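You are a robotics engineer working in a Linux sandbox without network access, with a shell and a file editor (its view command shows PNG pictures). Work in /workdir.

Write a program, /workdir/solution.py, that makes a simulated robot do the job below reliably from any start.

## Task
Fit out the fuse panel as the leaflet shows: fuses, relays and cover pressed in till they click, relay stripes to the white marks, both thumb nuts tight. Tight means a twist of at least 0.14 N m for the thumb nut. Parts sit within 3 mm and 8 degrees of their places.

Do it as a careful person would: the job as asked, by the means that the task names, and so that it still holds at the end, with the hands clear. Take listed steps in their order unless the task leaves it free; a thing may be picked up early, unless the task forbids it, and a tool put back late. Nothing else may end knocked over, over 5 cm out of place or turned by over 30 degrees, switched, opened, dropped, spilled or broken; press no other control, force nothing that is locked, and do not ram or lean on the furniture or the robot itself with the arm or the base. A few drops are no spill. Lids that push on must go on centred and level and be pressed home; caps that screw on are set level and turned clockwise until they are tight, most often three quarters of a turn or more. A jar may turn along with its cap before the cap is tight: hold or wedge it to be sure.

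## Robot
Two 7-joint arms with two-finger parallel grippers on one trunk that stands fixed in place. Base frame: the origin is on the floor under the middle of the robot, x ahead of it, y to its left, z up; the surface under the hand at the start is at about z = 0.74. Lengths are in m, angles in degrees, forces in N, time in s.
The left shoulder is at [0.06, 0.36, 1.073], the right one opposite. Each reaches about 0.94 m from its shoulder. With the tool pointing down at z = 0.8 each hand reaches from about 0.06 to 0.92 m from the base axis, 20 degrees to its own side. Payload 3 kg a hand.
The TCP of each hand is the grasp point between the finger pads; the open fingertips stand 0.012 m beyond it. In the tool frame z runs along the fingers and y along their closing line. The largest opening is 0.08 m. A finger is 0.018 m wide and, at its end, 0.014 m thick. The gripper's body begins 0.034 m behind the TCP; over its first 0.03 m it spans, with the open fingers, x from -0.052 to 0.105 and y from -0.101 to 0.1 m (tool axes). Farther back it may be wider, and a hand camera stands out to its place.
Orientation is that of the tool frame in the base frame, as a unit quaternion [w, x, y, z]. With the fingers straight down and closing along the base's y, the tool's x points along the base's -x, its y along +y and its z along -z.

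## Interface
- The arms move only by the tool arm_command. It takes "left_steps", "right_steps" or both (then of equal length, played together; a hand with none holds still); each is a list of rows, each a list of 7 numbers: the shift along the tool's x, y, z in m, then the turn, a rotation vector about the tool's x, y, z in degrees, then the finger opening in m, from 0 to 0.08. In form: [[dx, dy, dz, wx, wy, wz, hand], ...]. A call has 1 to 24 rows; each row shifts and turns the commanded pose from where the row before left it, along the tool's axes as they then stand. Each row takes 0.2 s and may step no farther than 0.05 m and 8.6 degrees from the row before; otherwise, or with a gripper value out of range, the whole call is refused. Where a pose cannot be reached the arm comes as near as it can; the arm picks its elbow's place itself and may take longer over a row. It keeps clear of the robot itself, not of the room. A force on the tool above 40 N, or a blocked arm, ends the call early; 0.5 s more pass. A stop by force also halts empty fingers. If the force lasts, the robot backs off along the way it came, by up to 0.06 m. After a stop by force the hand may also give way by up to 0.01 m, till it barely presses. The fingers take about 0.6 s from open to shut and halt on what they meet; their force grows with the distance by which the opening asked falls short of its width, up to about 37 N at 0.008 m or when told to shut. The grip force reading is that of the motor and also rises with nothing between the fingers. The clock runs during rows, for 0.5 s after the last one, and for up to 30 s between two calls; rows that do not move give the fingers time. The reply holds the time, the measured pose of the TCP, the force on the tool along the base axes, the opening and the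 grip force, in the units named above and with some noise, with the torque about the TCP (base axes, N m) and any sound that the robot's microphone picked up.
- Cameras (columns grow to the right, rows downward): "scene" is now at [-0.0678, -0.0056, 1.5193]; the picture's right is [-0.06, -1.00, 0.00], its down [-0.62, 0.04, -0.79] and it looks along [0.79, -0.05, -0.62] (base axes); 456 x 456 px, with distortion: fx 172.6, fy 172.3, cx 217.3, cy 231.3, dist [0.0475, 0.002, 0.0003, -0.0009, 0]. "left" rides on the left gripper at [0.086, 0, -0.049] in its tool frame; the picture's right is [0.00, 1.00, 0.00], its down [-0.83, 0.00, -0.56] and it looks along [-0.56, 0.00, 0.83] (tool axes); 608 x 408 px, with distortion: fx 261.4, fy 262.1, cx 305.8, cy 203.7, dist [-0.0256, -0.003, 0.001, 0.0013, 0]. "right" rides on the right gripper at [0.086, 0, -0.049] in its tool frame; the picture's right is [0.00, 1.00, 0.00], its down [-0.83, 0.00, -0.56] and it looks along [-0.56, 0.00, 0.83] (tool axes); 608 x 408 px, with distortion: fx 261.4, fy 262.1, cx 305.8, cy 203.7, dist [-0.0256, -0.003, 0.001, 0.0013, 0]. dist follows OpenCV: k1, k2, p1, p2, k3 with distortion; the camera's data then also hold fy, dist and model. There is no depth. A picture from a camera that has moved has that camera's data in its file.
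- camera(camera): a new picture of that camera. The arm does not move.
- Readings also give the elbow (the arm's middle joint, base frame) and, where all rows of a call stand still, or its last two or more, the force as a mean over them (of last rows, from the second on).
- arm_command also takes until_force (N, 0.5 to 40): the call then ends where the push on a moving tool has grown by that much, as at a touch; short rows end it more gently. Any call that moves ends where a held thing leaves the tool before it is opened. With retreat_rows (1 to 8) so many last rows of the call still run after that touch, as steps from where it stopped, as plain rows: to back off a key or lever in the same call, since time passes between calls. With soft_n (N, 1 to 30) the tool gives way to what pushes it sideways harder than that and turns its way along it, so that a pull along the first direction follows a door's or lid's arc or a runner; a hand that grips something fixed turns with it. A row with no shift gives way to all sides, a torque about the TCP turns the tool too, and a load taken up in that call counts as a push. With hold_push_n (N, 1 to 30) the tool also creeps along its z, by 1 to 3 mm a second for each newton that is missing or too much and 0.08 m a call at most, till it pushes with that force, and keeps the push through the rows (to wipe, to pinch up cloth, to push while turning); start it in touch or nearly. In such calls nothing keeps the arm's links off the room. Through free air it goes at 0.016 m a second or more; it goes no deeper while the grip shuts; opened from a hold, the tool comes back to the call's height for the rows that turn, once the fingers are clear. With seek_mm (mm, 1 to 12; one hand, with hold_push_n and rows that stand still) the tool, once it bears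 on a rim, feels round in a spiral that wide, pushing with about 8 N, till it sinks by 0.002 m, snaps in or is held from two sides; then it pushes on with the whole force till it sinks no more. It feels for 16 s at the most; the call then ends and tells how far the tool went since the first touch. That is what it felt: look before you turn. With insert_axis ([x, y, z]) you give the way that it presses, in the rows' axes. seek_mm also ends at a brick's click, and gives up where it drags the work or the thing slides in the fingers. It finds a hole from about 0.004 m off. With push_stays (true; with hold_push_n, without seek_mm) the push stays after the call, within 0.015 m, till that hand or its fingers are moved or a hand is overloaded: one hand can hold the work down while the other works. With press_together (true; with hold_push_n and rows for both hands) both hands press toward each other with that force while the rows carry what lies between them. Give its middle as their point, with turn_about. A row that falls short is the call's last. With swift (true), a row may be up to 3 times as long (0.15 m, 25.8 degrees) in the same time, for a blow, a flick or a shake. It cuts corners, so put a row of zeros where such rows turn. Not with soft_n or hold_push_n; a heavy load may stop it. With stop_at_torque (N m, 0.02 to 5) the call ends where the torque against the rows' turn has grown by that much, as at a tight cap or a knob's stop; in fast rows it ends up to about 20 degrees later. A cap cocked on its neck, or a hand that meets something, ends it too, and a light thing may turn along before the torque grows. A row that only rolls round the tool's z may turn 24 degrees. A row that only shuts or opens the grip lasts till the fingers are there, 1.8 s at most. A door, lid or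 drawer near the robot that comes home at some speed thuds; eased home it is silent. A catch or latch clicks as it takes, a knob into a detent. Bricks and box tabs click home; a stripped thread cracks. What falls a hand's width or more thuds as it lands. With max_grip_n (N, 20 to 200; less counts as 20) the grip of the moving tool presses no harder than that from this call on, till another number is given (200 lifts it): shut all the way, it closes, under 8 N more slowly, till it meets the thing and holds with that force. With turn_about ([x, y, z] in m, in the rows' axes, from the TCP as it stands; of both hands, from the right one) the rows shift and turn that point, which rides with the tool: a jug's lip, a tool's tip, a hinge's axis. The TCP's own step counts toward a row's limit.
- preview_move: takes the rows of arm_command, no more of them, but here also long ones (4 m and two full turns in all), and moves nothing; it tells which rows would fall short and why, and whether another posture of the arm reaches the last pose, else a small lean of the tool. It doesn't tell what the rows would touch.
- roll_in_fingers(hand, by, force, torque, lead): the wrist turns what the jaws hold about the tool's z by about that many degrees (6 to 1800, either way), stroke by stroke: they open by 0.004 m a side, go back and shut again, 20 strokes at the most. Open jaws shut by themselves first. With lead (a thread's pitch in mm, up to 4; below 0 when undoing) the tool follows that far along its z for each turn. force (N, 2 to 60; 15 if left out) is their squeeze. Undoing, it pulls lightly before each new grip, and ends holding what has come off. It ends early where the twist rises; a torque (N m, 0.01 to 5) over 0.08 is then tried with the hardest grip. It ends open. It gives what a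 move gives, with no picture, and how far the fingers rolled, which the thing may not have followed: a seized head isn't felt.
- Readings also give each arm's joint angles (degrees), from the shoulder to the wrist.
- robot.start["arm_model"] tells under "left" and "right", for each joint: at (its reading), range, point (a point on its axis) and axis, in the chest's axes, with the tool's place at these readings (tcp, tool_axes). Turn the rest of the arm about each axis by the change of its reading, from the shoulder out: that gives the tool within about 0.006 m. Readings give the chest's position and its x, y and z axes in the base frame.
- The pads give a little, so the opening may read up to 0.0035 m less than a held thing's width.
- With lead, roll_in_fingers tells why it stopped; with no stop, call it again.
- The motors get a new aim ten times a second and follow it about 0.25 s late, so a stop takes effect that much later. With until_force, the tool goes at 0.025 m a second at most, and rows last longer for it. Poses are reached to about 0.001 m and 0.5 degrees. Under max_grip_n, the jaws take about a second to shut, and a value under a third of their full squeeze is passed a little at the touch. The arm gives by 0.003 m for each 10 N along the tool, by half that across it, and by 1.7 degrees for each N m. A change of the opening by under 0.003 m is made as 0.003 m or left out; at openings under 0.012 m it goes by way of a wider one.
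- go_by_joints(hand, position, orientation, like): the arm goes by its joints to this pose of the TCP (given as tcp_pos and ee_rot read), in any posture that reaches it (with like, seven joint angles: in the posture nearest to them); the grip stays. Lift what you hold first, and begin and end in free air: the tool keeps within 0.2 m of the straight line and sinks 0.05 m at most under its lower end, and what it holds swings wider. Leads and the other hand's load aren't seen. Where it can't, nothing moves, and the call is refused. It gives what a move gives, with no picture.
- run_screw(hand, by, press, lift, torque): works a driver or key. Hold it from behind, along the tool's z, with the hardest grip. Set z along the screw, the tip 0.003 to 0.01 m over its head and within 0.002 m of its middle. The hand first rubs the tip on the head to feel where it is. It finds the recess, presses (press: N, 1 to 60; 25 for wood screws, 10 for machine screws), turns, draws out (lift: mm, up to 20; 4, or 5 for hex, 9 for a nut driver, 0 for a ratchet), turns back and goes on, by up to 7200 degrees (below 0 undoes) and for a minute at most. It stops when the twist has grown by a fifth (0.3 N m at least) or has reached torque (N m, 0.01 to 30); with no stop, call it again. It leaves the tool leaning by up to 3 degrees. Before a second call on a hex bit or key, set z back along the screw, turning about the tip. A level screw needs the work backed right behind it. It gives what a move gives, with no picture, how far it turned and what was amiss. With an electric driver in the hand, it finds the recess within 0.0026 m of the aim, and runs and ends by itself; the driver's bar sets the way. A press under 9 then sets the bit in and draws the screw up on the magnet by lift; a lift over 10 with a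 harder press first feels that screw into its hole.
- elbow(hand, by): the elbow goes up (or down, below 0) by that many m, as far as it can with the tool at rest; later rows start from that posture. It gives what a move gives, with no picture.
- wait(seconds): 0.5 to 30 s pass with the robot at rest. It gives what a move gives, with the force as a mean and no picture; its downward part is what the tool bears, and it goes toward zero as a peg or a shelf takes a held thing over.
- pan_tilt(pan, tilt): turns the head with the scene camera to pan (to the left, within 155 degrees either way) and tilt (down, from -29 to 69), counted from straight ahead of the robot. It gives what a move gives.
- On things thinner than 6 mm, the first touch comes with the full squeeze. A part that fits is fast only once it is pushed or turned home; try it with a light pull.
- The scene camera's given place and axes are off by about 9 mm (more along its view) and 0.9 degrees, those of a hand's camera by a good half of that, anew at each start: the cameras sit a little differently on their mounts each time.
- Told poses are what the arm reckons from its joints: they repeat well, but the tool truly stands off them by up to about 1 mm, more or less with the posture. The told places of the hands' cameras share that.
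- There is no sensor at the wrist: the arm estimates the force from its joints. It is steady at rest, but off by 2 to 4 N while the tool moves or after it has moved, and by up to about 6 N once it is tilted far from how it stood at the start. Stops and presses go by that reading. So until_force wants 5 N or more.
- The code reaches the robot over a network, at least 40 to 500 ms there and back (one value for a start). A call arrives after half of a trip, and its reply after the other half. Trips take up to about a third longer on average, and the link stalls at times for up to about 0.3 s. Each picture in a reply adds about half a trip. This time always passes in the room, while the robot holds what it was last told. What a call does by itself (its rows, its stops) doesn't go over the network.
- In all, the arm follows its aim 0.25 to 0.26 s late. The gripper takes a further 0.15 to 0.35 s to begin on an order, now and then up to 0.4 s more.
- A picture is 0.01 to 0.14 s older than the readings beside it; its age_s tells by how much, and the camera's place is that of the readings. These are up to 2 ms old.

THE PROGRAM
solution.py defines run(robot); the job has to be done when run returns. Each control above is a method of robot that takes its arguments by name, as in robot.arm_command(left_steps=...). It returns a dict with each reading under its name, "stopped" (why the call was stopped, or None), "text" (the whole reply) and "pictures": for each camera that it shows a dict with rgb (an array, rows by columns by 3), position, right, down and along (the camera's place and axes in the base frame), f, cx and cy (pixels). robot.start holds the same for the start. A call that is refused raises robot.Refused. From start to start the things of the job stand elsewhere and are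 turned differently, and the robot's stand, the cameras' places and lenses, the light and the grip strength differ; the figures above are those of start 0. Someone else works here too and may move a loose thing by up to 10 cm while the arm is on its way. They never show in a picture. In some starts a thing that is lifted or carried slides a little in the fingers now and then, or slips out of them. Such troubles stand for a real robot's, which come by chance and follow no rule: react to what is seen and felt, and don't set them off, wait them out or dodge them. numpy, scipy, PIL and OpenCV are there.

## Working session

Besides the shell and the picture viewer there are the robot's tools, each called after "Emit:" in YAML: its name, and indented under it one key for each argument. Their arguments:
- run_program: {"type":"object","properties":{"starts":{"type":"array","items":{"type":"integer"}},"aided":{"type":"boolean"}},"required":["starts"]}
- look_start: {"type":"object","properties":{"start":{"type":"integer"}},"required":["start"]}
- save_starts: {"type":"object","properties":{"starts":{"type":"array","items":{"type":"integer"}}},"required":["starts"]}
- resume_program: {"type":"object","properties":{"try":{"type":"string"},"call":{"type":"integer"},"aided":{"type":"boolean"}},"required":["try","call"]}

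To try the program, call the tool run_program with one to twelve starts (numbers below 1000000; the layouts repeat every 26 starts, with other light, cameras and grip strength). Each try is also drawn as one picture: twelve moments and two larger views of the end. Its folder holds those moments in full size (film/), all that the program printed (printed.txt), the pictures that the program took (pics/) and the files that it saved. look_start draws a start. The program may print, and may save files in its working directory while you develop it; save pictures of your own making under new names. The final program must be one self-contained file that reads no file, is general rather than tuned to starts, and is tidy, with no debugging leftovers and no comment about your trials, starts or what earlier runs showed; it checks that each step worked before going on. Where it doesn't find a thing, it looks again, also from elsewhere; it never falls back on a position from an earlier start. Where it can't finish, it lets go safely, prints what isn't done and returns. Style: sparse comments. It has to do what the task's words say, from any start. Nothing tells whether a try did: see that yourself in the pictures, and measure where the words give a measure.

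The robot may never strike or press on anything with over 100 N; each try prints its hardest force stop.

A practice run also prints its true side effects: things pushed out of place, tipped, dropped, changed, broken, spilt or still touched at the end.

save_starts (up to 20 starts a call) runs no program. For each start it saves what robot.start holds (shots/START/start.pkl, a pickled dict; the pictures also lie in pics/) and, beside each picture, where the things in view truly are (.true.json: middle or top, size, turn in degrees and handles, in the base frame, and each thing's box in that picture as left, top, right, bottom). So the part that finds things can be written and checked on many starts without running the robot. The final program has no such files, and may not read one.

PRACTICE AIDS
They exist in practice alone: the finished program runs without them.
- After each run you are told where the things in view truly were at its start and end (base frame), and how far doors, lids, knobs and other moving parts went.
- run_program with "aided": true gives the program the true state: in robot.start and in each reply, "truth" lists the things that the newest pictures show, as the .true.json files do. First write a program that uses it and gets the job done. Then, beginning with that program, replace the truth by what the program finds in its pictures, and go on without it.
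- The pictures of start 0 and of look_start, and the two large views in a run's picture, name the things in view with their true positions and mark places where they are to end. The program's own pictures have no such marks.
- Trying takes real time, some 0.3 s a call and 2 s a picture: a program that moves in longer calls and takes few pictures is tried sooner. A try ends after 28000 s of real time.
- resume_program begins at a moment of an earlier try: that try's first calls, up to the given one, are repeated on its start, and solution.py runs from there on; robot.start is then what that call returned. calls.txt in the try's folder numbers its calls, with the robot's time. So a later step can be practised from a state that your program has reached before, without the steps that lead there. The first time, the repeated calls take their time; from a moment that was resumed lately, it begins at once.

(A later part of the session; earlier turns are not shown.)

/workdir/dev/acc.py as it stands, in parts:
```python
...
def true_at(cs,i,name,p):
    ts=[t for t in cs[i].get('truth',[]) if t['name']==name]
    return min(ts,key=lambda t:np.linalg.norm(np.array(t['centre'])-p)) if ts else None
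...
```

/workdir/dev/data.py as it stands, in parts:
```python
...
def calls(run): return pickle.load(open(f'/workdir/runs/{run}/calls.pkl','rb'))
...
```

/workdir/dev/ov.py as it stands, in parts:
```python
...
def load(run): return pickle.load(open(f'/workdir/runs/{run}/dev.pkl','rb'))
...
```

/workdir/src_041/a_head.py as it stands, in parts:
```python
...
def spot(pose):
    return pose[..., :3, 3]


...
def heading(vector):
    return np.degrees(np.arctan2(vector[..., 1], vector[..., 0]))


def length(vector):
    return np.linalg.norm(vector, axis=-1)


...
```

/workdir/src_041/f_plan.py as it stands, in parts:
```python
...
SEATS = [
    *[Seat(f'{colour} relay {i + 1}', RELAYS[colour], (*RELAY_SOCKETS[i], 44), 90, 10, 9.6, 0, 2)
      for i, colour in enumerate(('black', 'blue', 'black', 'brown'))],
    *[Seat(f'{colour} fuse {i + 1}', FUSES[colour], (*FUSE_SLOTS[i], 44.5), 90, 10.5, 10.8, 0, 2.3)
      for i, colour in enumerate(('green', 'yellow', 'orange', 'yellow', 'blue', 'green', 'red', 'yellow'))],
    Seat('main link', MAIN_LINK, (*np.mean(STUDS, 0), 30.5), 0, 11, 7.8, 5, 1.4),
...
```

Emit:
run_program:
  starts: [153,142,139,148,137,149]
  aided: true

```text
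start 153: the program ran to its end; ended at 262 s after 173 calls; force stops 0; side effects: none; picture: runs/042_start153/film.png
truly, at the start (base frame, m): copper link middle [0.444, -0.146, 0.755], turned 15.0 degrees; green fuse middle [0.511, 0.095, 0.744], turned -10.0 degrees; yellow fuse middle [0.436, 0.37, 0.744], turned -134.0 degrees; orange fuse middle [0.623, 0.213, 0.745], turned 80.0 degrees; yellow fuse middle [0.791, 0.232, 0.744], turned -180.0 degrees; blue fuse middle [0.545, 0.23, 0.744], turned 137.0 degrees; green fuse middle [0.515, 0.362, 0.744], turned 47.0 degrees; red fuse middle [0.842, 0.32, 0.744], turned -34.0 degrees; yellow fuse middle [0.799, 0.138, 0.748], turned 9.0 degrees; black relay middle [0.792, -0.281, 0.753], turned 174.0 degrees; blue relay middle [0.764, -0.084, 0.753], turned 5.0 degrees; black relay middle [0.791, -0.185, 0.753], turned -105.0 degrees; brown relay middle [0.759, 0.064, 0.757], turned -161.0 degrees; thumb nut middle [0.668, -0.372, 0.746], turned 105.0 degrees; thumb nut middle [0.81, -0.015, 0.746], turned 171.0 degrees; fuse cover middle [0.759, 0.359, 0.76], turned -89.0 degrees
truly, at the end (base frame, m): copper link middle [0.444, -0.146, 0.755], turned 15.0 degrees; green fuse middle [0.511, 0.095, 0.744], turned -10.0 degrees; yellow fuse middle [0.436, 0.37, 0.744], turned -134.0 degrees; orange fuse middle [0.623, 0.213, 0.745], turned 80.0 degrees; yellow fuse middle [0.791, 0.232, 0.744], turned -180.0 degrees; blue fuse middle [0.545, 0.23, 0.744], turned 137.0 degrees; green fuse middle [0.515, 0.362, 0.744], turned 47.0 degrees; red fuse middle [0.842, 0.32, 0.744], turned -34.0 degrees; yellow fuse middle [0.799, 0.138, 0.748], turned 9.0 degrees; black relay middle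 [0.792, -0.281, 0.753], turned 174.0 degrees; blue relay middle [0.764, -0.084, 0.753], turned 5.0 degrees; black relay middle [0.791, -0.185, 0.753], turned -105.0 degrees; brown relay middle [0.759, 0.064, 0.757], turned -161.0 degrees; thumb nut middle [0.668, -0.372, 0.746], turned 105.0 degrees; thumb nut middle [0.81, -0.015, 0.746], turned 171.0 degrees; fuse cover middle [0.63, 0.075, 0.781], turned -90.0 degrees
The panel is fitted out.
EV fuse cover@53 pick: it has moved

start 142: the program ran to its end; ended at 262 s after 160 calls; force stops 0; side effects: none; picture: runs/042_start142/film.png
truly, at the start (base frame, m): copper link middle [0.522, -0.188, 0.755], turned 19.0 degrees; green fuse middle [0.81, 0.016, 0.749], turned -101.0 degrees; yellow fuse middle [0.806, 0.073, 0.744], turned -95.0 degrees; orange fuse middle [0.552, 0.163, 0.744], turned -95.0 degrees; yellow fuse middle [0.559, -0.016, 0.744], turned 59.0 degrees; blue fuse middle [0.602, 0.045, 0.744], turned 114.0 degrees; green fuse middle [0.87, 0.207, 0.744], turned 23.0 degrees; red fuse middle [0.656, 0.42, 0.744], turned 71.0 degrees; yellow fuse middle [0.794, 0.167, 0.744], turned -24.0 degrees; black relay middle [0.702, -0.37, 0.753], turned 119.0 degrees; blue relay middle [0.816, -0.27, 0.753], turned 115.0 degrees; black relay middle [0.841, -0.403, 0.753], turned 123.0 degrees; brown relay middle [0.596, -0.113, 0.753], turned -79.0 degrees; thumb nut middle [0.695, -0.481, 0.746], turned 175.0 degrees; thumb nut middle [0.532, -0.301, 0.746], turned 173.0 degrees; fuse cover middle [0.84, 0.343, 0.76], turned 77.0 degrees
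truly, at the end (base frame, m): copper link middle [0.522, -0.188, 0.755], turned 19.0 degrees; green fuse middle [0.81, 0.016, 0.749], turned -101.0 degrees; yellow fuse middle [0.806, 0.073, 0.744], turned -95.0 degrees; orange fuse middle [0.552, 0.163, 0.744], turned -95.0 degrees; yellow fuse middle [0.559, -0.016, 0.744], turned 59.0 degrees; blue fuse middle [0.602, 0.045, 0.744], turned 114.0 degrees; green fuse middle [0.87, 0.207, 0.744], turned 23.0 degrees; red fuse middle [0.656, 0.42, 0.744], turned 71.0 degrees; yellow fuse middle [0.794, 0.167, 0.744], turned -24.0 degrees; black relay middle [0.702, -0.37, 0.753], turned 119.0 degrees; blue relay middle [0.816, -0.27, 0.753], turned 115.0 degrees; black relay middle [0.841, -0.403, 0.753], turned 123.0 degrees; brown relay middle [0.596, -0.113, 0.753], turned -79.0 degrees; thumb nut middle [0.695, -0.481, 0.746], turned 175.0 degrees; thumb nut middle [0.532, -0.301, 0.746], turned 173.0 degrees; fuse cover middle [0.68, 0.025, 0.781], turned -90.0 degrees
The panel is fitted out.
EV fuse cover@53 pick: it has moved

start 139: the program ran to its end; ended at 219 s after 156 calls; force stops 0; side effects: none; picture: runs/042_start139/film.png
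truly, at the start (base frame, m): copper link middle [0.584, -0.19, 0.755], turned 12.0 degrees; green fuse middle [0.5, -0.007, 0.744], turned -100.0 degrees; yellow fuse middle [0.62, 0.539, 0.744], turned 40.0 degrees; orange fuse middle [0.505, 0.461, 0.744], turned -76.0 degrees; yellow fuse middle [0.437, 0.361, 0.744], turned -136.0 degrees; blue fuse middle [0.449, 0.042, 0.744], turned 72.0 degrees; green fuse middle [0.885, 0.295, 0.744], turned 79.0 degrees; red fuse middle [0.666, 0.213, 0.744], turned 58.0 degrees; yellow fuse middle [0.499, 0.229, 0.744], turned 116.0 degrees; black relay middle [0.472, -0.076, 0.753], turned 113.0 degrees; blue relay middle [0.803, -0.091, 0.753], turned 9.0 degrees; black relay middle [0.829, -0.211, 0.753], turned -83.0 degrees; brown relay middle [0.783, 0.087, 0.761], turned -5.0 degrees; thumb nut middle [0.486, -0.196, 0.746], turned -39.0 degrees; thumb nut middle [0.382, -0.179, 0.746], turned -31.0 degrees; fuse cover middle [0.77, 0.338, 0.76], turned -88.0 degrees
truly, at the end (base frame, m): copper link middle [0.584, -0.19, 0.755], turned 12.0 degrees; green fuse middle [0.5, -0.007, 0.744], turned -100.0 degrees; yellow fuse middle [0.62, 0.539, 0.744], turned 40.0 degrees; orange fuse middle [0.505, 0.461, 0.744], turned -76.0 degrees; yellow fuse middle [0.437, 0.361, 0.744], turned -136.0 degrees; blue fuse middle [0.449, 0.042, 0.744], turned 72.0 degrees; green fuse middle [0.885, 0.295, 0.744], turned 79.0 degrees; red fuse middle [0.666, 0.213, 0.744], turned 58.0 degrees; yellow fuse middle [0.499, 0.229, 0.744], turned 116.0 degrees; black relay middle [0.472, -0.076, 0.753], turned 113.0 degrees; blue relay middle [0.803, -0.091, 0.753], turned 9.0 degrees; black relay middle [0.829, -0.211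, 0.753], turned -83.0 degrees; brown relay middle [0.783, 0.087, 0.761], turned -5.0 degrees; thumb nut middle [0.486, -0.196, 0.746], turned -39.0 degrees; thumb nut middle [0.382, -0.179, 0.746], turned -31.0 degrees; fuse cover middle [0.63, 0.075, 0.781], turned -90.0 degrees
The panel is fitted out.
EV

start 148: the program ran to its end; ended at 275 s after 174 calls; force stops 0; side effects: none; picture: runs/042_start148/film.png
truly, at the start (base frame, m): copper link middle [0.6, -0.133, 0.755], turned -3.0 degrees; green fuse middle [0.48, 0.232, 0.744], turned -78.0 degrees; yellow fuse middle [0.399, 0.197, 0.744], turned 112.0 degrees; orange fuse middle [0.524, 0.451, 0.744], turned -126.0 degrees; yellow fuse middle [0.503, 0.291, 0.744], turned -60.0 degrees; blue fuse middle [0.692, 0.516, 0.744], turned 50.0 degrees; green fuse middle [0.838, 0.126, 0.744], turned 97.0 degrees; red fuse middle [0.763, 0.302, 0.744], turned 180.0 degrees; yellow fuse middle [0.643, 0.281, 0.744], turned 122.0 degrees; black relay middle [0.844, -0.153, 0.753], turned 88.0 degrees; blue relay middle [0.821, -0.053, 0.753], turned -94.0 degrees; black relay middle [0.425, -0.084, 0.753], turned -128.0 degrees; brown relay middle [0.519, 0.076, 0.753], turned 180.0 degrees; thumb nut middle [0.783, -0.261, 0.746], turned -9.0 degrees; thumb nut middle [0.843, -0.209, 0.746], turned -149.0 degrees; fuse cover middle [0.854, 0.458, 0.76], turned -58.0 degrees
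truly, at the end (base frame, m): copper link middle [0.6, -0.133, 0.755], turned -3.0 degrees; green fuse middle [0.48, 0.232, 0.744], turned -78.0 degrees; yellow fuse middle [0.399, 0.197, 0.744], turned 112.0 degrees; orange fuse middle [0.524, 0.451, 0.744], turned -126.0 degrees; yellow fuse middle [0.503, 0.291, 0.744], turned -60.0 degrees; green fuse middle [0.838, 0.126, 0.744], turned 97.0 degrees; yellow fuse middle [0.643, 0.281, 0.744], turned 122.0 degrees; black relay middle [0.844, -0.153, 0.753], turned 88.0 degrees; blue relay middle [0.821, -0.053, 0.753], turned -94.0 degrees; black relay middle [0.425, -0.084, 0.753], turned -128.0 degrees; brown relay middle [0.519, 0.076, 0.753], turned 180.0 degrees; thumb nut middle [0.783, -0.261, 0.746], turned -9.0 degrees; thumb nut middle [0.843, -0.209, 0.746], turned -149.0 degrees; fuse cover middle [0.63, 0.125, 0.781], turned -90.0 degrees; fuse holder middle [0.645, 0.385, 0.749], turned -90.0 degrees; link rest middle [0.6, -0.133, 0.747], turned -93.0 degrees
The panel is fitted out.
EV fuse cover@59 pick: it slipped out of the fingers

start 137: the program ran to its end; ended at 404 s after 252 calls; force stops 0; side effects: none; picture: runs/042_start137/film.png
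truly, at the start (base frame, m): copper link middle [0.577, -0.276, 0.755], turned 3.0 degrees; green fuse middle [0.827, 0.072, 0.744], turned -108.0 degrees; yellow fuse middle [0.751, 0.156, 0.744], turned -2.0 degrees; orange fuse middle [0.656, 0.173, 0.746], turned -78.0 degrees; yellow fuse middle [0.488, 0.224, 0.744], turned 71.0 degrees; blue fuse middle [0.542, 0.038, 0.744], turned -103.0 degrees; green fuse middle [0.424, 0.066, 0.744], turned 110.0 degrees; red fuse middle [0.777, 0.389, 0.744], turned 131.0 degrees; yellow fuse middle [0.788, -0.024, 0.75], turned -5.0 degrees; black relay middle [0.801, -0.152, 0.753], turned -54.0 degrees; blue relay middle [0.846, -0.267, 0.753], turned -132.0 degrees; black relay middle [0.471, -0.072, 0.753], turned -171.0 degrees; brown relay middle [0.702, -0.381, 0.753], turned -94.0 degrees; thumb nut middle [0.541, -0.381, 0.746], turned 30.0 degrees; thumb nut middle [0.504, -0.026, 0.746], turned -172.0 degrees; fuse cover middle [0.93, 0.301, 0.76], turned -169.0 degrees
truly, at the end (base frame, m): copper link middle [0.577, -0.276, 0.755], turned 3.0 degrees; green fuse middle [0.827, 0.072, 0.744], turned -108.0 degrees; yellow fuse middle [0.751, 0.156, 0.744], turned -2.0 degrees; orange fuse middle [0.656, 0.173, 0.746], turned -78.0 degrees; yellow fuse middle [0.488, 0.224, 0.744], turned 71.0 degrees; blue fuse middle [0.542, 0.038, 0.744], turned -103.0 degrees; green fuse middle [0.424, 0.066, 0.744], turned 110.0 degrees; red fuse middle [0.777, 0.389, 0.744], turned 131.0 degrees; yellow fuse middle [0.788, -0.024, 0.75], turned -5.0 degrees; black relay middle [0.801, -0.152, 0.753], turned -54.0 degrees; blue relay middle [0.846, -0.267, 0.753], turned -132.0 degrees; black relay middle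 [0.471, -0.072, 0.753], turned -171.0 degrees; brown relay middle [0.702, -0.381, 0.753], turned -94.0 degrees; thumb nut middle [0.541, -0.381, 0.746], turned 30.0 degrees; thumb nut middle [0.504, -0.026, 0.746], turned -172.0 degrees; fuse cover middle [0.63, 0.025, 0.781], turned 90.0 degrees
The panel is fitted out.
EV lay_; fuse cover@85 pick: it slipped out of the fingers; fuse cover@103 pick: it has moved

start 149: the program ran to its end; ended at 267 s after 151 calls; force stops 0; side effects: none; picture: runs/042_start149/film.png
truly, at the start (base frame, m): copper link middle [0.569, -0.235, 0.755], turned -12.0 degrees; green fuse middle [0.762, -0.02, 0.748], turned -160.0 degrees; yellow fuse middle [0.688, 0.187, 0.745], turned -31.0 degrees; orange fuse middle [0.606, 0.429, 0.744], turned -76.0 degrees; yellow fuse middle [0.79, 0.201, 0.744], turned 18.0 degrees; blue fuse middle [0.673, 0.413, 0.744], turned 52.0 degrees; green fuse middle [0.537, 0.166, 0.744], turned -108.0 degrees; red fuse middle [0.743, 0.443, 0.744], turned 167.0 degrees; yellow fuse middle [0.413, 0.288, 0.744], turned -45.0 degrees; black relay middle [0.493, -0.067, 0.753], turned -155.0 degrees; blue relay middle [0.849, -0.271, 0.753], turned 172.0 degrees; black relay middle [0.469, -0.38, 0.753], turned -93.0 degrees; brown relay middle [0.82, -0.351, 0.753], turned 4.0 degrees; thumb nut middle [0.794, -0.276, 0.746], turned 56.0 degrees; thumb nut middle [0.503, -0.008, 0.746], turned 150.0 degrees; fuse cover middle [0.847, 0.295, 0.76], turned 156.0 degrees
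truly, at the end (base frame, m): copper link middle [0.569, -0.235, 0.755], turned -12.0 degrees; green fuse middle [0.762, -0.02, 0.748], turned -160.0 degrees; yellow fuse middle [0.688, 0.187, 0.745], turned -31.0 degrees; orange fuse middle [0.606, 0.429, 0.744], turned -76.0 degrees; yellow fuse middle [0.79, 0.201, 0.744], turned 18.0 degrees; blue fuse middle [0.673, 0.413, 0.744], turned 52.0 degrees; green fuse middle [0.537, 0.166, 0.744], turned -108.0 degrees; red fuse middle [0.743, 0.443, 0.744], turned 167.0 degrees; yellow fuse middle [0.413, 0.288, 0.744], turned -45.0 degrees; black relay middle [0.493, -0.067, 0.753], turned -155.0 degrees; blue relay middle [0.849, -0.271, 0.753], turned 172.0 degrees; black relay middle [0.469, -0.38, 0.753], turned -93.0 degrees; brown relay middle [0.82, -0.351, 0.753], turned 4.0 degrees; thumb nut middle [0.794, -0.276, 0.746], turned 56.0 degrees; thumb nut middle [0.503, -0.008, 0.746], turned 150.0 degrees; fuse cover middle [0.63, 0.025, 0.781], turned 90.0 degrees
The panel is fitted out.
EV
```

```bash
cd /workdir; cp final_041.py solution.py; for s in 153 142 139 148 137 149; do echo == $s; sed -E 's/true None None//; s/true \[[^]]*\] //; s/ +/ /g' runs/042_start$s/scan.txt | grep -v "^others" | awk 'NR<=2{print; next} {sub(/F \[[^]]*\]/,""); print}' | cut -c1-220; done; grep -h -E "follow|SETBACK" runs/042_start{153,142,137,148}/trace.txt | cut -c1-260
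```

```text
== 153
prior [-21.3 0. 8.8]
left panel [0.629 0.0753 0.7403] yaw -0.00 held [-20.6 0. 9.1] m0.39 offset [0. 0. 0.] toolx [-0.003 1. 0. ] believed [-0.5 0.1 92.1] true [0.0, -0.3, 92.7, -90.0, 0.0]
(0, 0) free left 3.7  tool [ 0.5 19.7 53.8] [1.0, -1.3, 44.7, -90.0, 0.0]
(0, 1) free left 4.5  tool [ 0.6 21.4 54.6] [1.0, 0.7, 45.7, -90.0, 0.0]
(0, -1) free left 4.8  tool [ 0.3 19.6 54.9] [0.0, -1.3, 45.7, -90.0, 1.0]
(0, 2) free left 4.7  tool [ 0.2 22.3 54.7] [0.0, 0.7, 46.7, -90.0, 3.0]
(0, -2) stop left 11.9  tool [ 0.2 18.4 62. ] [0.0, -2.3, 52.7, -90.0, 3.0]
(0, 3) stop left 11.8  tool [ 0.7 23.7 61.9] [1.0, 2.7, 53.7, -90.0, 2.0]
(0, -3) stop left 12.4  tool [-0.1 17.6 62.6] [0.0, -3.3, 53.7, -89.0, 0.0]
(0, 4) free left 5.8  tool [ 0.3 25.5 55.6] [0.0, 3.7, 48.7, -90.0, 3.0]
(0, -4) stop left 11.7  tool [ 0.1 16.3 62. ] [1.0, -4.3, 53.7, -89.0, 0.0]
(1, 0) stop left 12.1  tool [ 1.6 20.3 62.2] [2.0, -0.3, 53.7, -90.0, 0.0]
(-1, 0) stop left 12.1  tool [-1. 20.4 62.2] [-1.0, -0.3, 53.7, -90.0, 0.0]
(2, 0) stop left 12.1  tool [ 2.1 20. 62.1] [2.0, -0.3, 53.7, -90.0, 0.0]
(-2, 0) stop left 12.0  tool [-2. 20.7 62. ] [-2.0, -0.3, 53.7, -90.0, 0.0]
(3, 0) stop left 12.1  tool [ 3. 20.5 62.1] [3.0, -0.3, 53.7, -90.0, 0.0]
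(-3, 0) stop left 11.8  tool [-2.3 20.9 61.9] [-2.0, -0.3, 53.7, -90.0, 0.0]
(0, 0) stop left 11.9  tool [ 0. 21. 62.] [0.0, -0.3, 53.7, -90.0, 0.0]
== 142
prior [-22.3 0. 8.7]
left panel [0.6791 0.0252 0.7401] yaw -0.06 held [-21.4 0.2 8.7] m0.40 offset [0. 0. 0.] toolx [-0.004 1. 0.001] believed [ 0.4 1.1 92.1] true [-0.1, 1.8, 92.9, -90.0, 0.0]
(0, 0) stop left 12.2  tool [ 0.1 21.2 61.9] [-0.1, -0.2, 53.9, -90.0, 0.0]
(0, 1) free left 4.4  tool [ 0.4 21.8 54. ] [0.9, 0.8, 45.9, -90.0, 1.0]
(0, -1) free left 3.7  tool [-0. 20.5 53.5] [-0.1, -1.2, 45.9, -90.0, 1.0]
(0, 2) stop left 11.8  tool [ 0.1 23.2 61.5] [0.9, 1.8, 53.9, -90.0, 1.0]
(0, -2) free left 4.2  tool [ 0.3 19.9 53.9] [0.9, -1.2, 45.9, -90.0, 1.0]
(0, 3) stop left 12.5  tool [-0.4 23.8 62.1] [-0.1, 2.8, 53.9, -90.0, 0.0]
(0, -3) stop left 12.4  tool [-0.4 18.6 62.1] [-0.1, -2.2, 53.9, -90.0, 0.0]
(0, 4) free left 6.3  tool [ 0.3 25.4 55.9] [-0.1, 3.8, 48.9, -90.0, 3.0]
(0, -4) stop left 12.0  tool [-0.2 16.8 61.7] [-0.1, -4.2, 53.9, -90.0, 0.0]
(1, 0) free left 3.7  tool [ 0.7 21.2 53.5] [0.9, -0.2, 45.9, -90.0, 0.0]
(-1, 0) stop left 12.1  tool [-0.6 21.1 61.8] [-0.1, -0.2, 53.9, -90.0, 0.0]
(2, 0) free left 3.9  tool [ 1.2 21.2 53.6] [0.9, -0.2, 45.9, -90.0, 0.0]
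(-2, 0) stop left 12.1  tool [-1.8 20.6 61.7] [-2.1, -0.2, 53.9, -90.0, 0.0]
(3, 0) stop left 12.0  tool [ 3. 21.1 61.7] [2.9, -0.2, 53.9, -90.0, 0.0]
(-3, 0) stop left 12.2  tool [-2.9 21.5 61.9] [-3.1, 0.8, 53.9, -90.0, 0.0]
(0, 0) free left 4.1  tool [ 0.8 21.6 53.8] [0.9, 0.8, 45.9, -90.0, 0.0]
== 139
prior [-21.7 0. 8.3]
left panel [0.6289 0.0754 0.7404] yaw 0.25 held [-21.4 0. 8.9] m0.41 offset [0. 0. 0.] toolx [-0.001 1. -0.001] believed [-1. -1.3 91.4] true [-0.9, -1.4, 91.6, -90.0, 0.0]
(0, 0) stop left 12.4  tool [ 0.6 21.4 62.2] [0.1, -0.4, 53.6, -90.0, 0.0]
(0, 1) stop left 12.0  tool [ 0.5 21.6 61.9] [0.1, -0.4, 53.6, -90.0, 0.0]
(0, -1) stop left 12.2  tool [ 0.4 20.3 62.1] [0.1, -1.4, 53.6, -90.0, 0.0]
(0, 2) free left 5.4  tool [ 0.8 22.3 55.2] [0.1, 0.6, 46.6, -90.0, 1.0]
(0, -2) stop left 11.9  tool [ 0.8 18.4 61.9] [1.1, -3.4, 53.6, -90.0, 0.0]
(0, 3) stop left 12.0  tool [ 0.1 24.7 62. ] [0.1, 2.6, 53.6, -90.0, 0.0]
(0, -3) stop left 12.1  tool [ 1. 18.3 62. ] [0.1, -3.4, 53.6, -90.0, 0.0]
(0, 4) free left 6.7  tool [ 1.2 26.2 56.2] [1.1, 4.6, 48.6, -90.0, 3.0]
(0, -4) stop left 13.1  tool [ 0.3 17.5 63.2] [0.1, -4.4, 55.6, -90.0, 1.0]
(1, 0) free left 4.0  tool [ 1.3 21.4 53.9] [1.1, -0.4, 45.6, -90.0, 1.0]
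(-1, 0) stop left 12.9  tool [-0.8 21.5 63. ] [-0.9, -0.4, 54.6, -90.0, 1.0]
(2, 0) stop left 12.1  tool [ 2.7 21.1 62.2] [2.1, -0.4, 54.6, -90.0, 1.0]
(-2, 0) stop left 11.7  tool [-1.2 21.3 61.8] [-0.9, -0.4, 53.6, -90.0, 1.0]
(3, 0) stop left 11.6  tool [ 3.9 21.5 61.7] [3.1, -0.4, 53.6, -90.0, 1.0]
(-3, 0) stop left 11.6  tool [-3. 20.6 61.7] [-2.9, -1.3, 53.6, -90.0, 1.0]
(0, 0) stop left 11.9  tool [ 0.5 21.4 62. ] [1.1, -0.4, 53.6, -90.0, 0.0]
== 148
prior [-22.8 0. 28.7]
left panel [0.6302 0.1257 0.7401] yaw 0.21 held [-22. -0.1 29. ] m0.52 offset [0. 0. 0.] toolx [0.002 1. 0. ] believed [ 0. 0.8 91.7] true [-0.2, 0.3, 91.9, -90.0, 1.0]
(0, 0) free left 3.6  tool [-0.1 22. 73.7] [-0.2, 0.3, 44.9, -90.0, 1.0]
(0, 1) free left 4.7  tool [-0.5 23. 74.6] [-0.2, 0.3, 45.9, -90.0, 1.0]
(0, -1) free left 3.5  tool [-0. 20.9 73.6] [-0.2, -1.7, 44.9, -90.0, 1.0]
(0, 2) free left 3.6  tool [ 0.3 23.6 73.7] [-0.2, 0.3, 45.9, -90.0, 3.0]
(0, -2) free left 4.5  tool [ 0.5 20.8 74.5] [0.8, -1.7, 45.9, -90.0, 1.0]
(0, 3) stop left 12.1  tool [ 0.8 25.5 82. ] [0.8, 3.3, 53.9, -90.0, 1.0]
(0, -3) free left 4.6  tool [ 0.2 19.6 74.7] [-0.2, -1.7, 44.9, -90.0, 3.0]
(0, 4) free left 5.0  tool [-0.3 25. 74.9] [-0.2, 1.3, 46.9, -90.0, 3.0]
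(0, -4) stop left 7.5  tool [ 0.3 19.3 77.5] [-0.2, -2.7, 46.9, -90.0, 4.0]
(1, 0) free left 4.3  tool [ 0.9 23.1 74.4] [0.8, 0.3, 44.9, -90.0, 1.0]
(-1, 0) stop left 14.3  tool [-1.5 21.9 84.1] [-2.2, -1.7, 53.9, -90.0, 1.0]
(2, 0) stop left 13.4  tool [ 2.1 21.8 83.3] [1.8, -1.7, 53.9, -89.0, 1.0]
(-2, 0) stop left 13.7  tool [-1.2 21.8 83.8] [-1.2, -1.7, 53.9, -89.0, 1.0]
(3, 0) stop left 13.1  tool [ 3.8 21.8 83.1] [3.8, -1.7, 53.9, -90.0, 1.0]
(-3, 0) stop left 13.8  tool [-2.5 21.5 83.8] [-2.2, -1.7, 53.9, -90.0, 1.0]
(0, 0) free left 4.2  tool [ 0.1 22. 74.2] [-0.2, -1.7, 44.9, -90.0, 1.0]
== 137
prior [-22.6 0. 6.9]
right panel [0.6289 0.0262 0.7401] yaw 0.03 held [-22.3 -0. 7.5] m0.47 offset [0. 0. 0.] toolx [-0.004 -0.984 0.177] believed [ 0. -0.6 91.6] true [0.1, -0.2, 91.9, 90.0, 1.0]
(0, 0) stop left 12.9  tool [ 0. -20. 65.1] [0.1, 0.8, 53.9, 90.0, 0.0]
(0, 1) free left 4.9  tool [ 0.6 -20.1 57. ] [1.1, -0.2, 44.9, 90.0, 3.0]
(0, -1) free left 4.1  tool [ 0. -21.8 56.4] [0.1, -1.2, 44.9, 90.0, 2.0]
(0, 2) stop left 7.6  tool [ 0.3 -17.6 59.9] [1.1, 2.8, 47.9, 90.0, 4.0]
(0, -2) free left 4.1  tool [ -0.1 -22.7 56.4] [0.1, -2.2, 44.9, 90.0, 1.0]
(0, 3) free left 7.1  tool [ 0.4 -16.5 59.5] [1.1, 3.8, 46.9, 90.0, 4.0]
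(0, -3) free left 6.7  tool [ 0. -23.4 58.8] [0.1, -2.2, 47.9, 90.0, 1.0]
(0, 4) stop left 12.7  tool [ -0.1 -16.1 65. ] [0.1, 4.8, 53.9, 90.0, 0.0]
(0, -4) stop left 11.9  tool [ -0.2 -24. 64.2] [0.1, -2.2, 52.9, 90.0, 0.0]
(1, 0) free left 3.8  tool [ 1.1 -21.3 56.1] [1.1, -0.2, 43.9, 90.0, 2.0]
(-1, 0) stop left 11.9  tool [ -0.3 -21.6 64.2] [0.1, -0.2, 52.9, 90.0, 1.0]
(2, 0) stop left 12.6  tool [ 2.2 -21.2 64.8] [2.1, -0.2, 53.9, 90.0, 0.0]
(-2, 0) stop left 12.7  tool [ -0.6 -19.9 64.9] [-0.9, 1.8, 53.9, 90.0, 0.0]
(3, 0) stop left 12.9  tool [ 2.8 -20.2 65. ] [3.1, 0.8, 53.9, 90.0, 0.0]
(-3, 0) stop left 12.8  tool [ -3. -19.8 65. ] [-2.9, 1.8, 53.9, 90.0, 0.0]
(0, 0) stop left 12.5  tool [ -0.2 -20.4 64.8] [0.1, 0.8, 53.9, 90.0, 0.0]
== 149
prior [-22.2 0. 8.4]
left panel [0.6292 0.0249 0.7392] yaw -0.28 held [-22. 0.2 9.1] m0.42 offset [0. 0. 0.] toolx [-0.002 1. 0.003] believed [ 0.3 -0.1 90.9] true [-0.2, -0.9, 91.8, 90.0, 1.0]
(0, 0) free left 4.4  tool [ 0.2 22.1 54.5] [0.8, 0.1, 45.8, 90.0, 0.0]
(0, 1) stop left 12.6  tool [-0.2 22.8 62.7] [-0.2, 0.1, 54.8, 90.0, 0.0]
(0, -1) free left 5.0  tool [ 0.6 21.7 55.3] [0.8, -0.9, 46.8, 90.0, 1.0]
(0, 2) free left 4.5  tool [-0. 23.2 54.6] [0.8, 1.1, 46.8, 90.0, 1.0]
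(0, -2) stop left 12.6  tool [ 0.1 19.4 62.8] [0.8, -2.9, 54.8, 90.0, 0.0]
(0, 3) stop left 12.3  tool [-0.3 24.9 62.6] [-0.2, 2.1, 54.8, 90.0, 1.0]
(0, -3) stop left 13.0  tool [-0.4 18.9 63.2] [-0.2, -3.9, 54.8, 90.0, 0.0]
(0, 4) free left 6.6  tool [ 0.1 24.3 56.3] [0.8, 1.1, 48.8, 90.0, 3.0]
(0, -4) stop left 13.0  tool [-0.4 17.8 63.4] [-0.2, -4.9, 55.8, 90.0, 0.0]
(1, 0) free left 3.4  tool [ 0.2 22.5 53.6] [-0.2, 0.1, 45.8, 90.0, 1.0]
(-1, 0) stop left 12.6  tool [-1.3 21.6 62.9] [-1.2, -0.9, 54.8, 90.0, 0.0]
(2, 0) stop left 12.5  tool [ 1.6 22.5 62.8] [1.8, 0.1, 54.8, 90.0, 0.0]
(-2, 0) stop left 12.9  tool [-1.4 22.5 63.1] [-1.2, 0.1, 54.8, 90.0, 0.0]
(3, 0) stop left 12.6  tool [ 3.1 21.5 62.8] [3.8, -0.9, 54.8, 90.0, 0.0]
(-3, 0) stop left 12.5  tool [-3.2 21.7 62.7] [-3.2, -0.9, 54.8, 90.0, 0.0]
(0, 0) free left 4.1  tool [-0. 21.8 54.4] [-0.2, -0.9, 46.8, 90.0, 0.0]
[53] << follow <fuse cover m1.32 [758.6, 359.4, 760.2] z[-0.0, 0.0, -1.0] x[0.02, -1.0, -0.0] w0.0> 0.0000 = None
[53] !! SETBACK in pick <fuse cover m1.32 [758.6, 359.4, 760.2] z[-0.0, 0.0, -1.0] x[0.02, -1.0, -0.0] w0.0> G(s3.8 left T([758.1, 381.4, 768.3] yaw-89 tilt0) open60 <fuse cover m0.00 [-22.0, 0.0, 8.1] z[0.0, -0.0, 1.0] x[-1.0, -0.0, 0.0] w45.0>) : it has move
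[71] << follow <fuse cover m1.28 [762.5, 444.9, 760.3] z[-0.0, 0.0, -1.0] x[0.03, -1.0, -0.0] w0.0> 0.0000 = <fuse cover m0.51 [763.1, 444.8, 760.1] z[0.0, 0.0, -1.0] x[0.03, -1.0, -0.0] w0.0>
[53] << follow <fuse cover m1.11 [839.7, 343.5, 760.3] z[-0.0, -0.0, -1.0] x[0.22, 0.98, -0.0] w0.0> 0.0000 = None
[53] !! SETBACK in pick <fuse cover m1.11 [839.7, 343.5, 760.3] z[-0.0, -0.0, -1.0] x[0.22, 0.98, -0.0] w0.0> G(s3.8 left T([844.5, 365.0, 768.4] yaw-103 tilt0) open60 <fuse cover m0.00 [-22.0, 0.0, 8.1] z[0.0, 0.0, 1.0] x[1.0, 0.0, 0.0] w45.0>) : it has moved
[65] << follow <fuse cover m1.21 [839.3, 343.3, 760.3] z[-0.0, -0.0, -1.0] x[0.22, 0.98, -0.0] w0.0> 0.0000 = <fuse cover m0.72 [840.6, 343.5, 760.0] z[-0.0, 0.0, -1.0] x[0.22, 0.98, 0.0] w0.0>
[53] << follow <fuse cover m1.40 [928.7, 302.4, 759.7] z[0.0, 0.0, -1.0] x[0.98, 0.18, 0.0] w0.0> 0.0000 = <fuse cover m0.66 [928.8, 304.0, 759.7] z[-0.0, -0.0, -1.0] x[0.98, 0.19, -0.0] w0.0>
[79] << follow <fuse cover m1.25 [393.6, -158.8, 760.0] z[-0.0, -0.0, -1.0] x[-1.0, 0.01, 0.0] w0.0> 0.0000 = <fuse cover m0.83 [392.3, -161.4, 759.8] z[-0.0, 0.0, -1.0] x[-1.0, 0.01, 0.0] w0.0>
[85] !! SETBACK in pick <fuse cover m1.25 [393.6, -158.8, 760.0] z[-0.0, -0.0, -1.0] x[-1.0, 0.01, 0.0] w0.0> G(s3.6 right T([415.6, -158.9, 768.1] yaw180 tilt0) open60 <fuse cover m0.00 [-22.0, 0.0, 8.1] z[-0.0, 0.0, 1.0] x[-1.0, -0.0, -0.0] w45.0>) : it slip
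[103] << follow <fuse cover m1.25 [393.5, -158.5, 760.1] z[-0.0, -0.0, -1.0] x[-1.0, 0.01, 0.0] w0.0> 0.0000 = None
[103] !! SETBACK in pick <fuse cover m1.25 [393.5, -158.5, 760.1] z[-0.0, -0.0, -1.0] x[-1.0, 0.01, 0.0] w0.0> G(s3.6 right T([371.5, -158.2, 768.1] yaw-1 tilt0) open60 <fuse cover m0.00 [-22.0, 0.0, 8.0] z[-0.0, -0.0, 1.0] x[1.0, 0.0, 0.0] w45.0>) : it has mo
[122] << follow <fuse cover m1.15 [377.9, -219.8, 760.6] z[0.0, -0.0, -1.0] x[1.0, 0.01, 0.0] w0.0> 0.0000 = <fuse cover m0.84 [379.0, -219.9, 760.3] z[0.0, -0.0, -1.0] x[1.0, 0.01, 0.0] w0.0>
[53] << follow <fuse cover m0.97 [853.9, 457.9, 759.7] z[-0.0, 0.0, -1.0] x[0.54, -0.84, -0.0] w0.0> 0.0000 = <fuse cover m0.69 [854.9, 458.2, 759.6] z[-0.0, 0.0, -1.0] x[0.54, -0.84, -0.0] w0.0>
[59] !! SETBACK in pick <fuse cover m0.97 [853.9, 457.9, 759.7] z[-0.0, 0.0, -1.0] x[0.54, -0.84, -0.0] w0.0> G(s3.8 left T([842.0, 476.4, 767.8] yaw-57 tilt0) open60 <fuse cover m0.00 [-22.0, 0.0, 8.1] z[0.0, 0.0, 1.0] x[-1.0, -0.0, 0.0] w45.0>) : it slipped 
[77] << follow <fuse cover m0.97 [857.2, 458.4, 759.8] z[-0.0, 0.0, -1.0] x[0.48, -0.88, -0.0] w0.0> 0.0000 = <fuse cover m0.82 [858.2, 458.4, 759.6] z[-0.0, 0.01, -1.0] x[0.48, -0.88, -0.01] w0.0>
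```

```bash
cd /workdir; cat > dev/t43.py <<'EOF'
"""aided runs: where the held part truly is just before the first touch, against where it ends"""
from acc import *
import os,re
rows=collections.defaultdict(list); pan=[]
for d in sorted(glob.glob('/workdir/runs/0[2-4][0-9]_start*')):
    run=os.path.basename(d)
    if not os.path.exists(d+'/calls.pkl') or not os.path.exists(d+'/trace.txt'): continue
    try: cs=calls(run); S,V=load(run)
    except Exception: continue
    if not any('truth' in c for c in cs) or not S: continue
    panel=S[0]['panel']; tp=np.round((spot(panel)[:2]-[.03,.025])/.05)*.05+[.03,.025]; pan.append([*(spot(panel)[:2]-tp)*1e3,heading(panel[:3,0])])
    for l in open(d+'/trace.txt'):
        m=re.match(r'\[(\d+)\] >> (press_in|lay_link|screw_on) (\w+) (.*)',l)
        if not m: continue
        i=int(m[1]); seat=next(s for s in SEATS if s.name==m[4].strip())
        j=next((j for j in range(i,min(i+14,len(cs))) if cs[j]['call']=='arm_command' and cs[j]['args'].get('until_force')==7),None)
        if j is None: continue
        want=np.r_[tp,.74]+spot(seat.pose); t=true_at(cs,j-1,seat.kind.name,want)
        if not t or length((t['centre']-want)[:2])>.006: continue
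        ends=[u for c in cs[j+3:j+30] for u in c.get('truth',[]) if u['name']==seat.kind.name and length(np.array(u['centre'])-want)<.008]
        if not ends: continue
        e=min(ends,key=lambda u:u['centre'][2])
        rows[seat.kind.family,m[3]].append([*(np.array(t['centre'])-e['centre'])[:2]*1e3,*(np.array(e['centre'])-want)[:2]*1e3])
pan=np.array(pan); print('panel error',len(pan),pan.mean(0).round(2),pan.std(0).round(2))
for k in sorted(rows):
    a=np.array(rows[k]); print(k,len(a),'offer-end',a.mean(0)[:2].round(2),'sd',a.std(0)[:2].round(2),'end-model',a.mean(0)[2:].round(2))
EOF
dev/py dev/t43.py
```

```text
panel error 90 [-0.36  0.45 -0.01] [0.48 0.33 0.17]
('cover', 'left') 28 offer-end [-0.32  0.46] sd [0.71 0.78] end-model [-0.04  0.04]
('cover', 'right') 11 offer-end [-0.45  0.09] sd [0.78 0.79] end-model [-0.    0.09]
('fuse', 'left') 84 offer-end [-0.94  0.74] sd [0.82 1.38] end-model [ 0.77 -0.21]
('fuse', 'right') 216 offer-end [-1.13  0.33] sd [0.79 1.09] end-model [0.85 0.03]
('link', 'left') 2 offer-end [-0.5  0. ] sd [0.5 0. ] end-model [-0.3  0.2]
('link', 'right') 48 offer-end [-0.23  0.02] sd [0.62 0.38] end-model [0.05 0.62]
('nut', 'left') 5 offer-end [-0.4  1.4] sd [0.8 0.8] end-model [0.2 0.2]
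('nut', 'right') 61 offer-end [-0.7   0.02] sd [0.89 0.74] end-model [0.2 0.2]
('relay', 'left') 100 offer-end [-1.24  0.04] sd [0.91 0.89] end-model [0.76 0.16]
('relay', 'right') 21 offer-end [-0.38 -0.33] sd [0.65 0.84] end-model [0.8 0.3]
```

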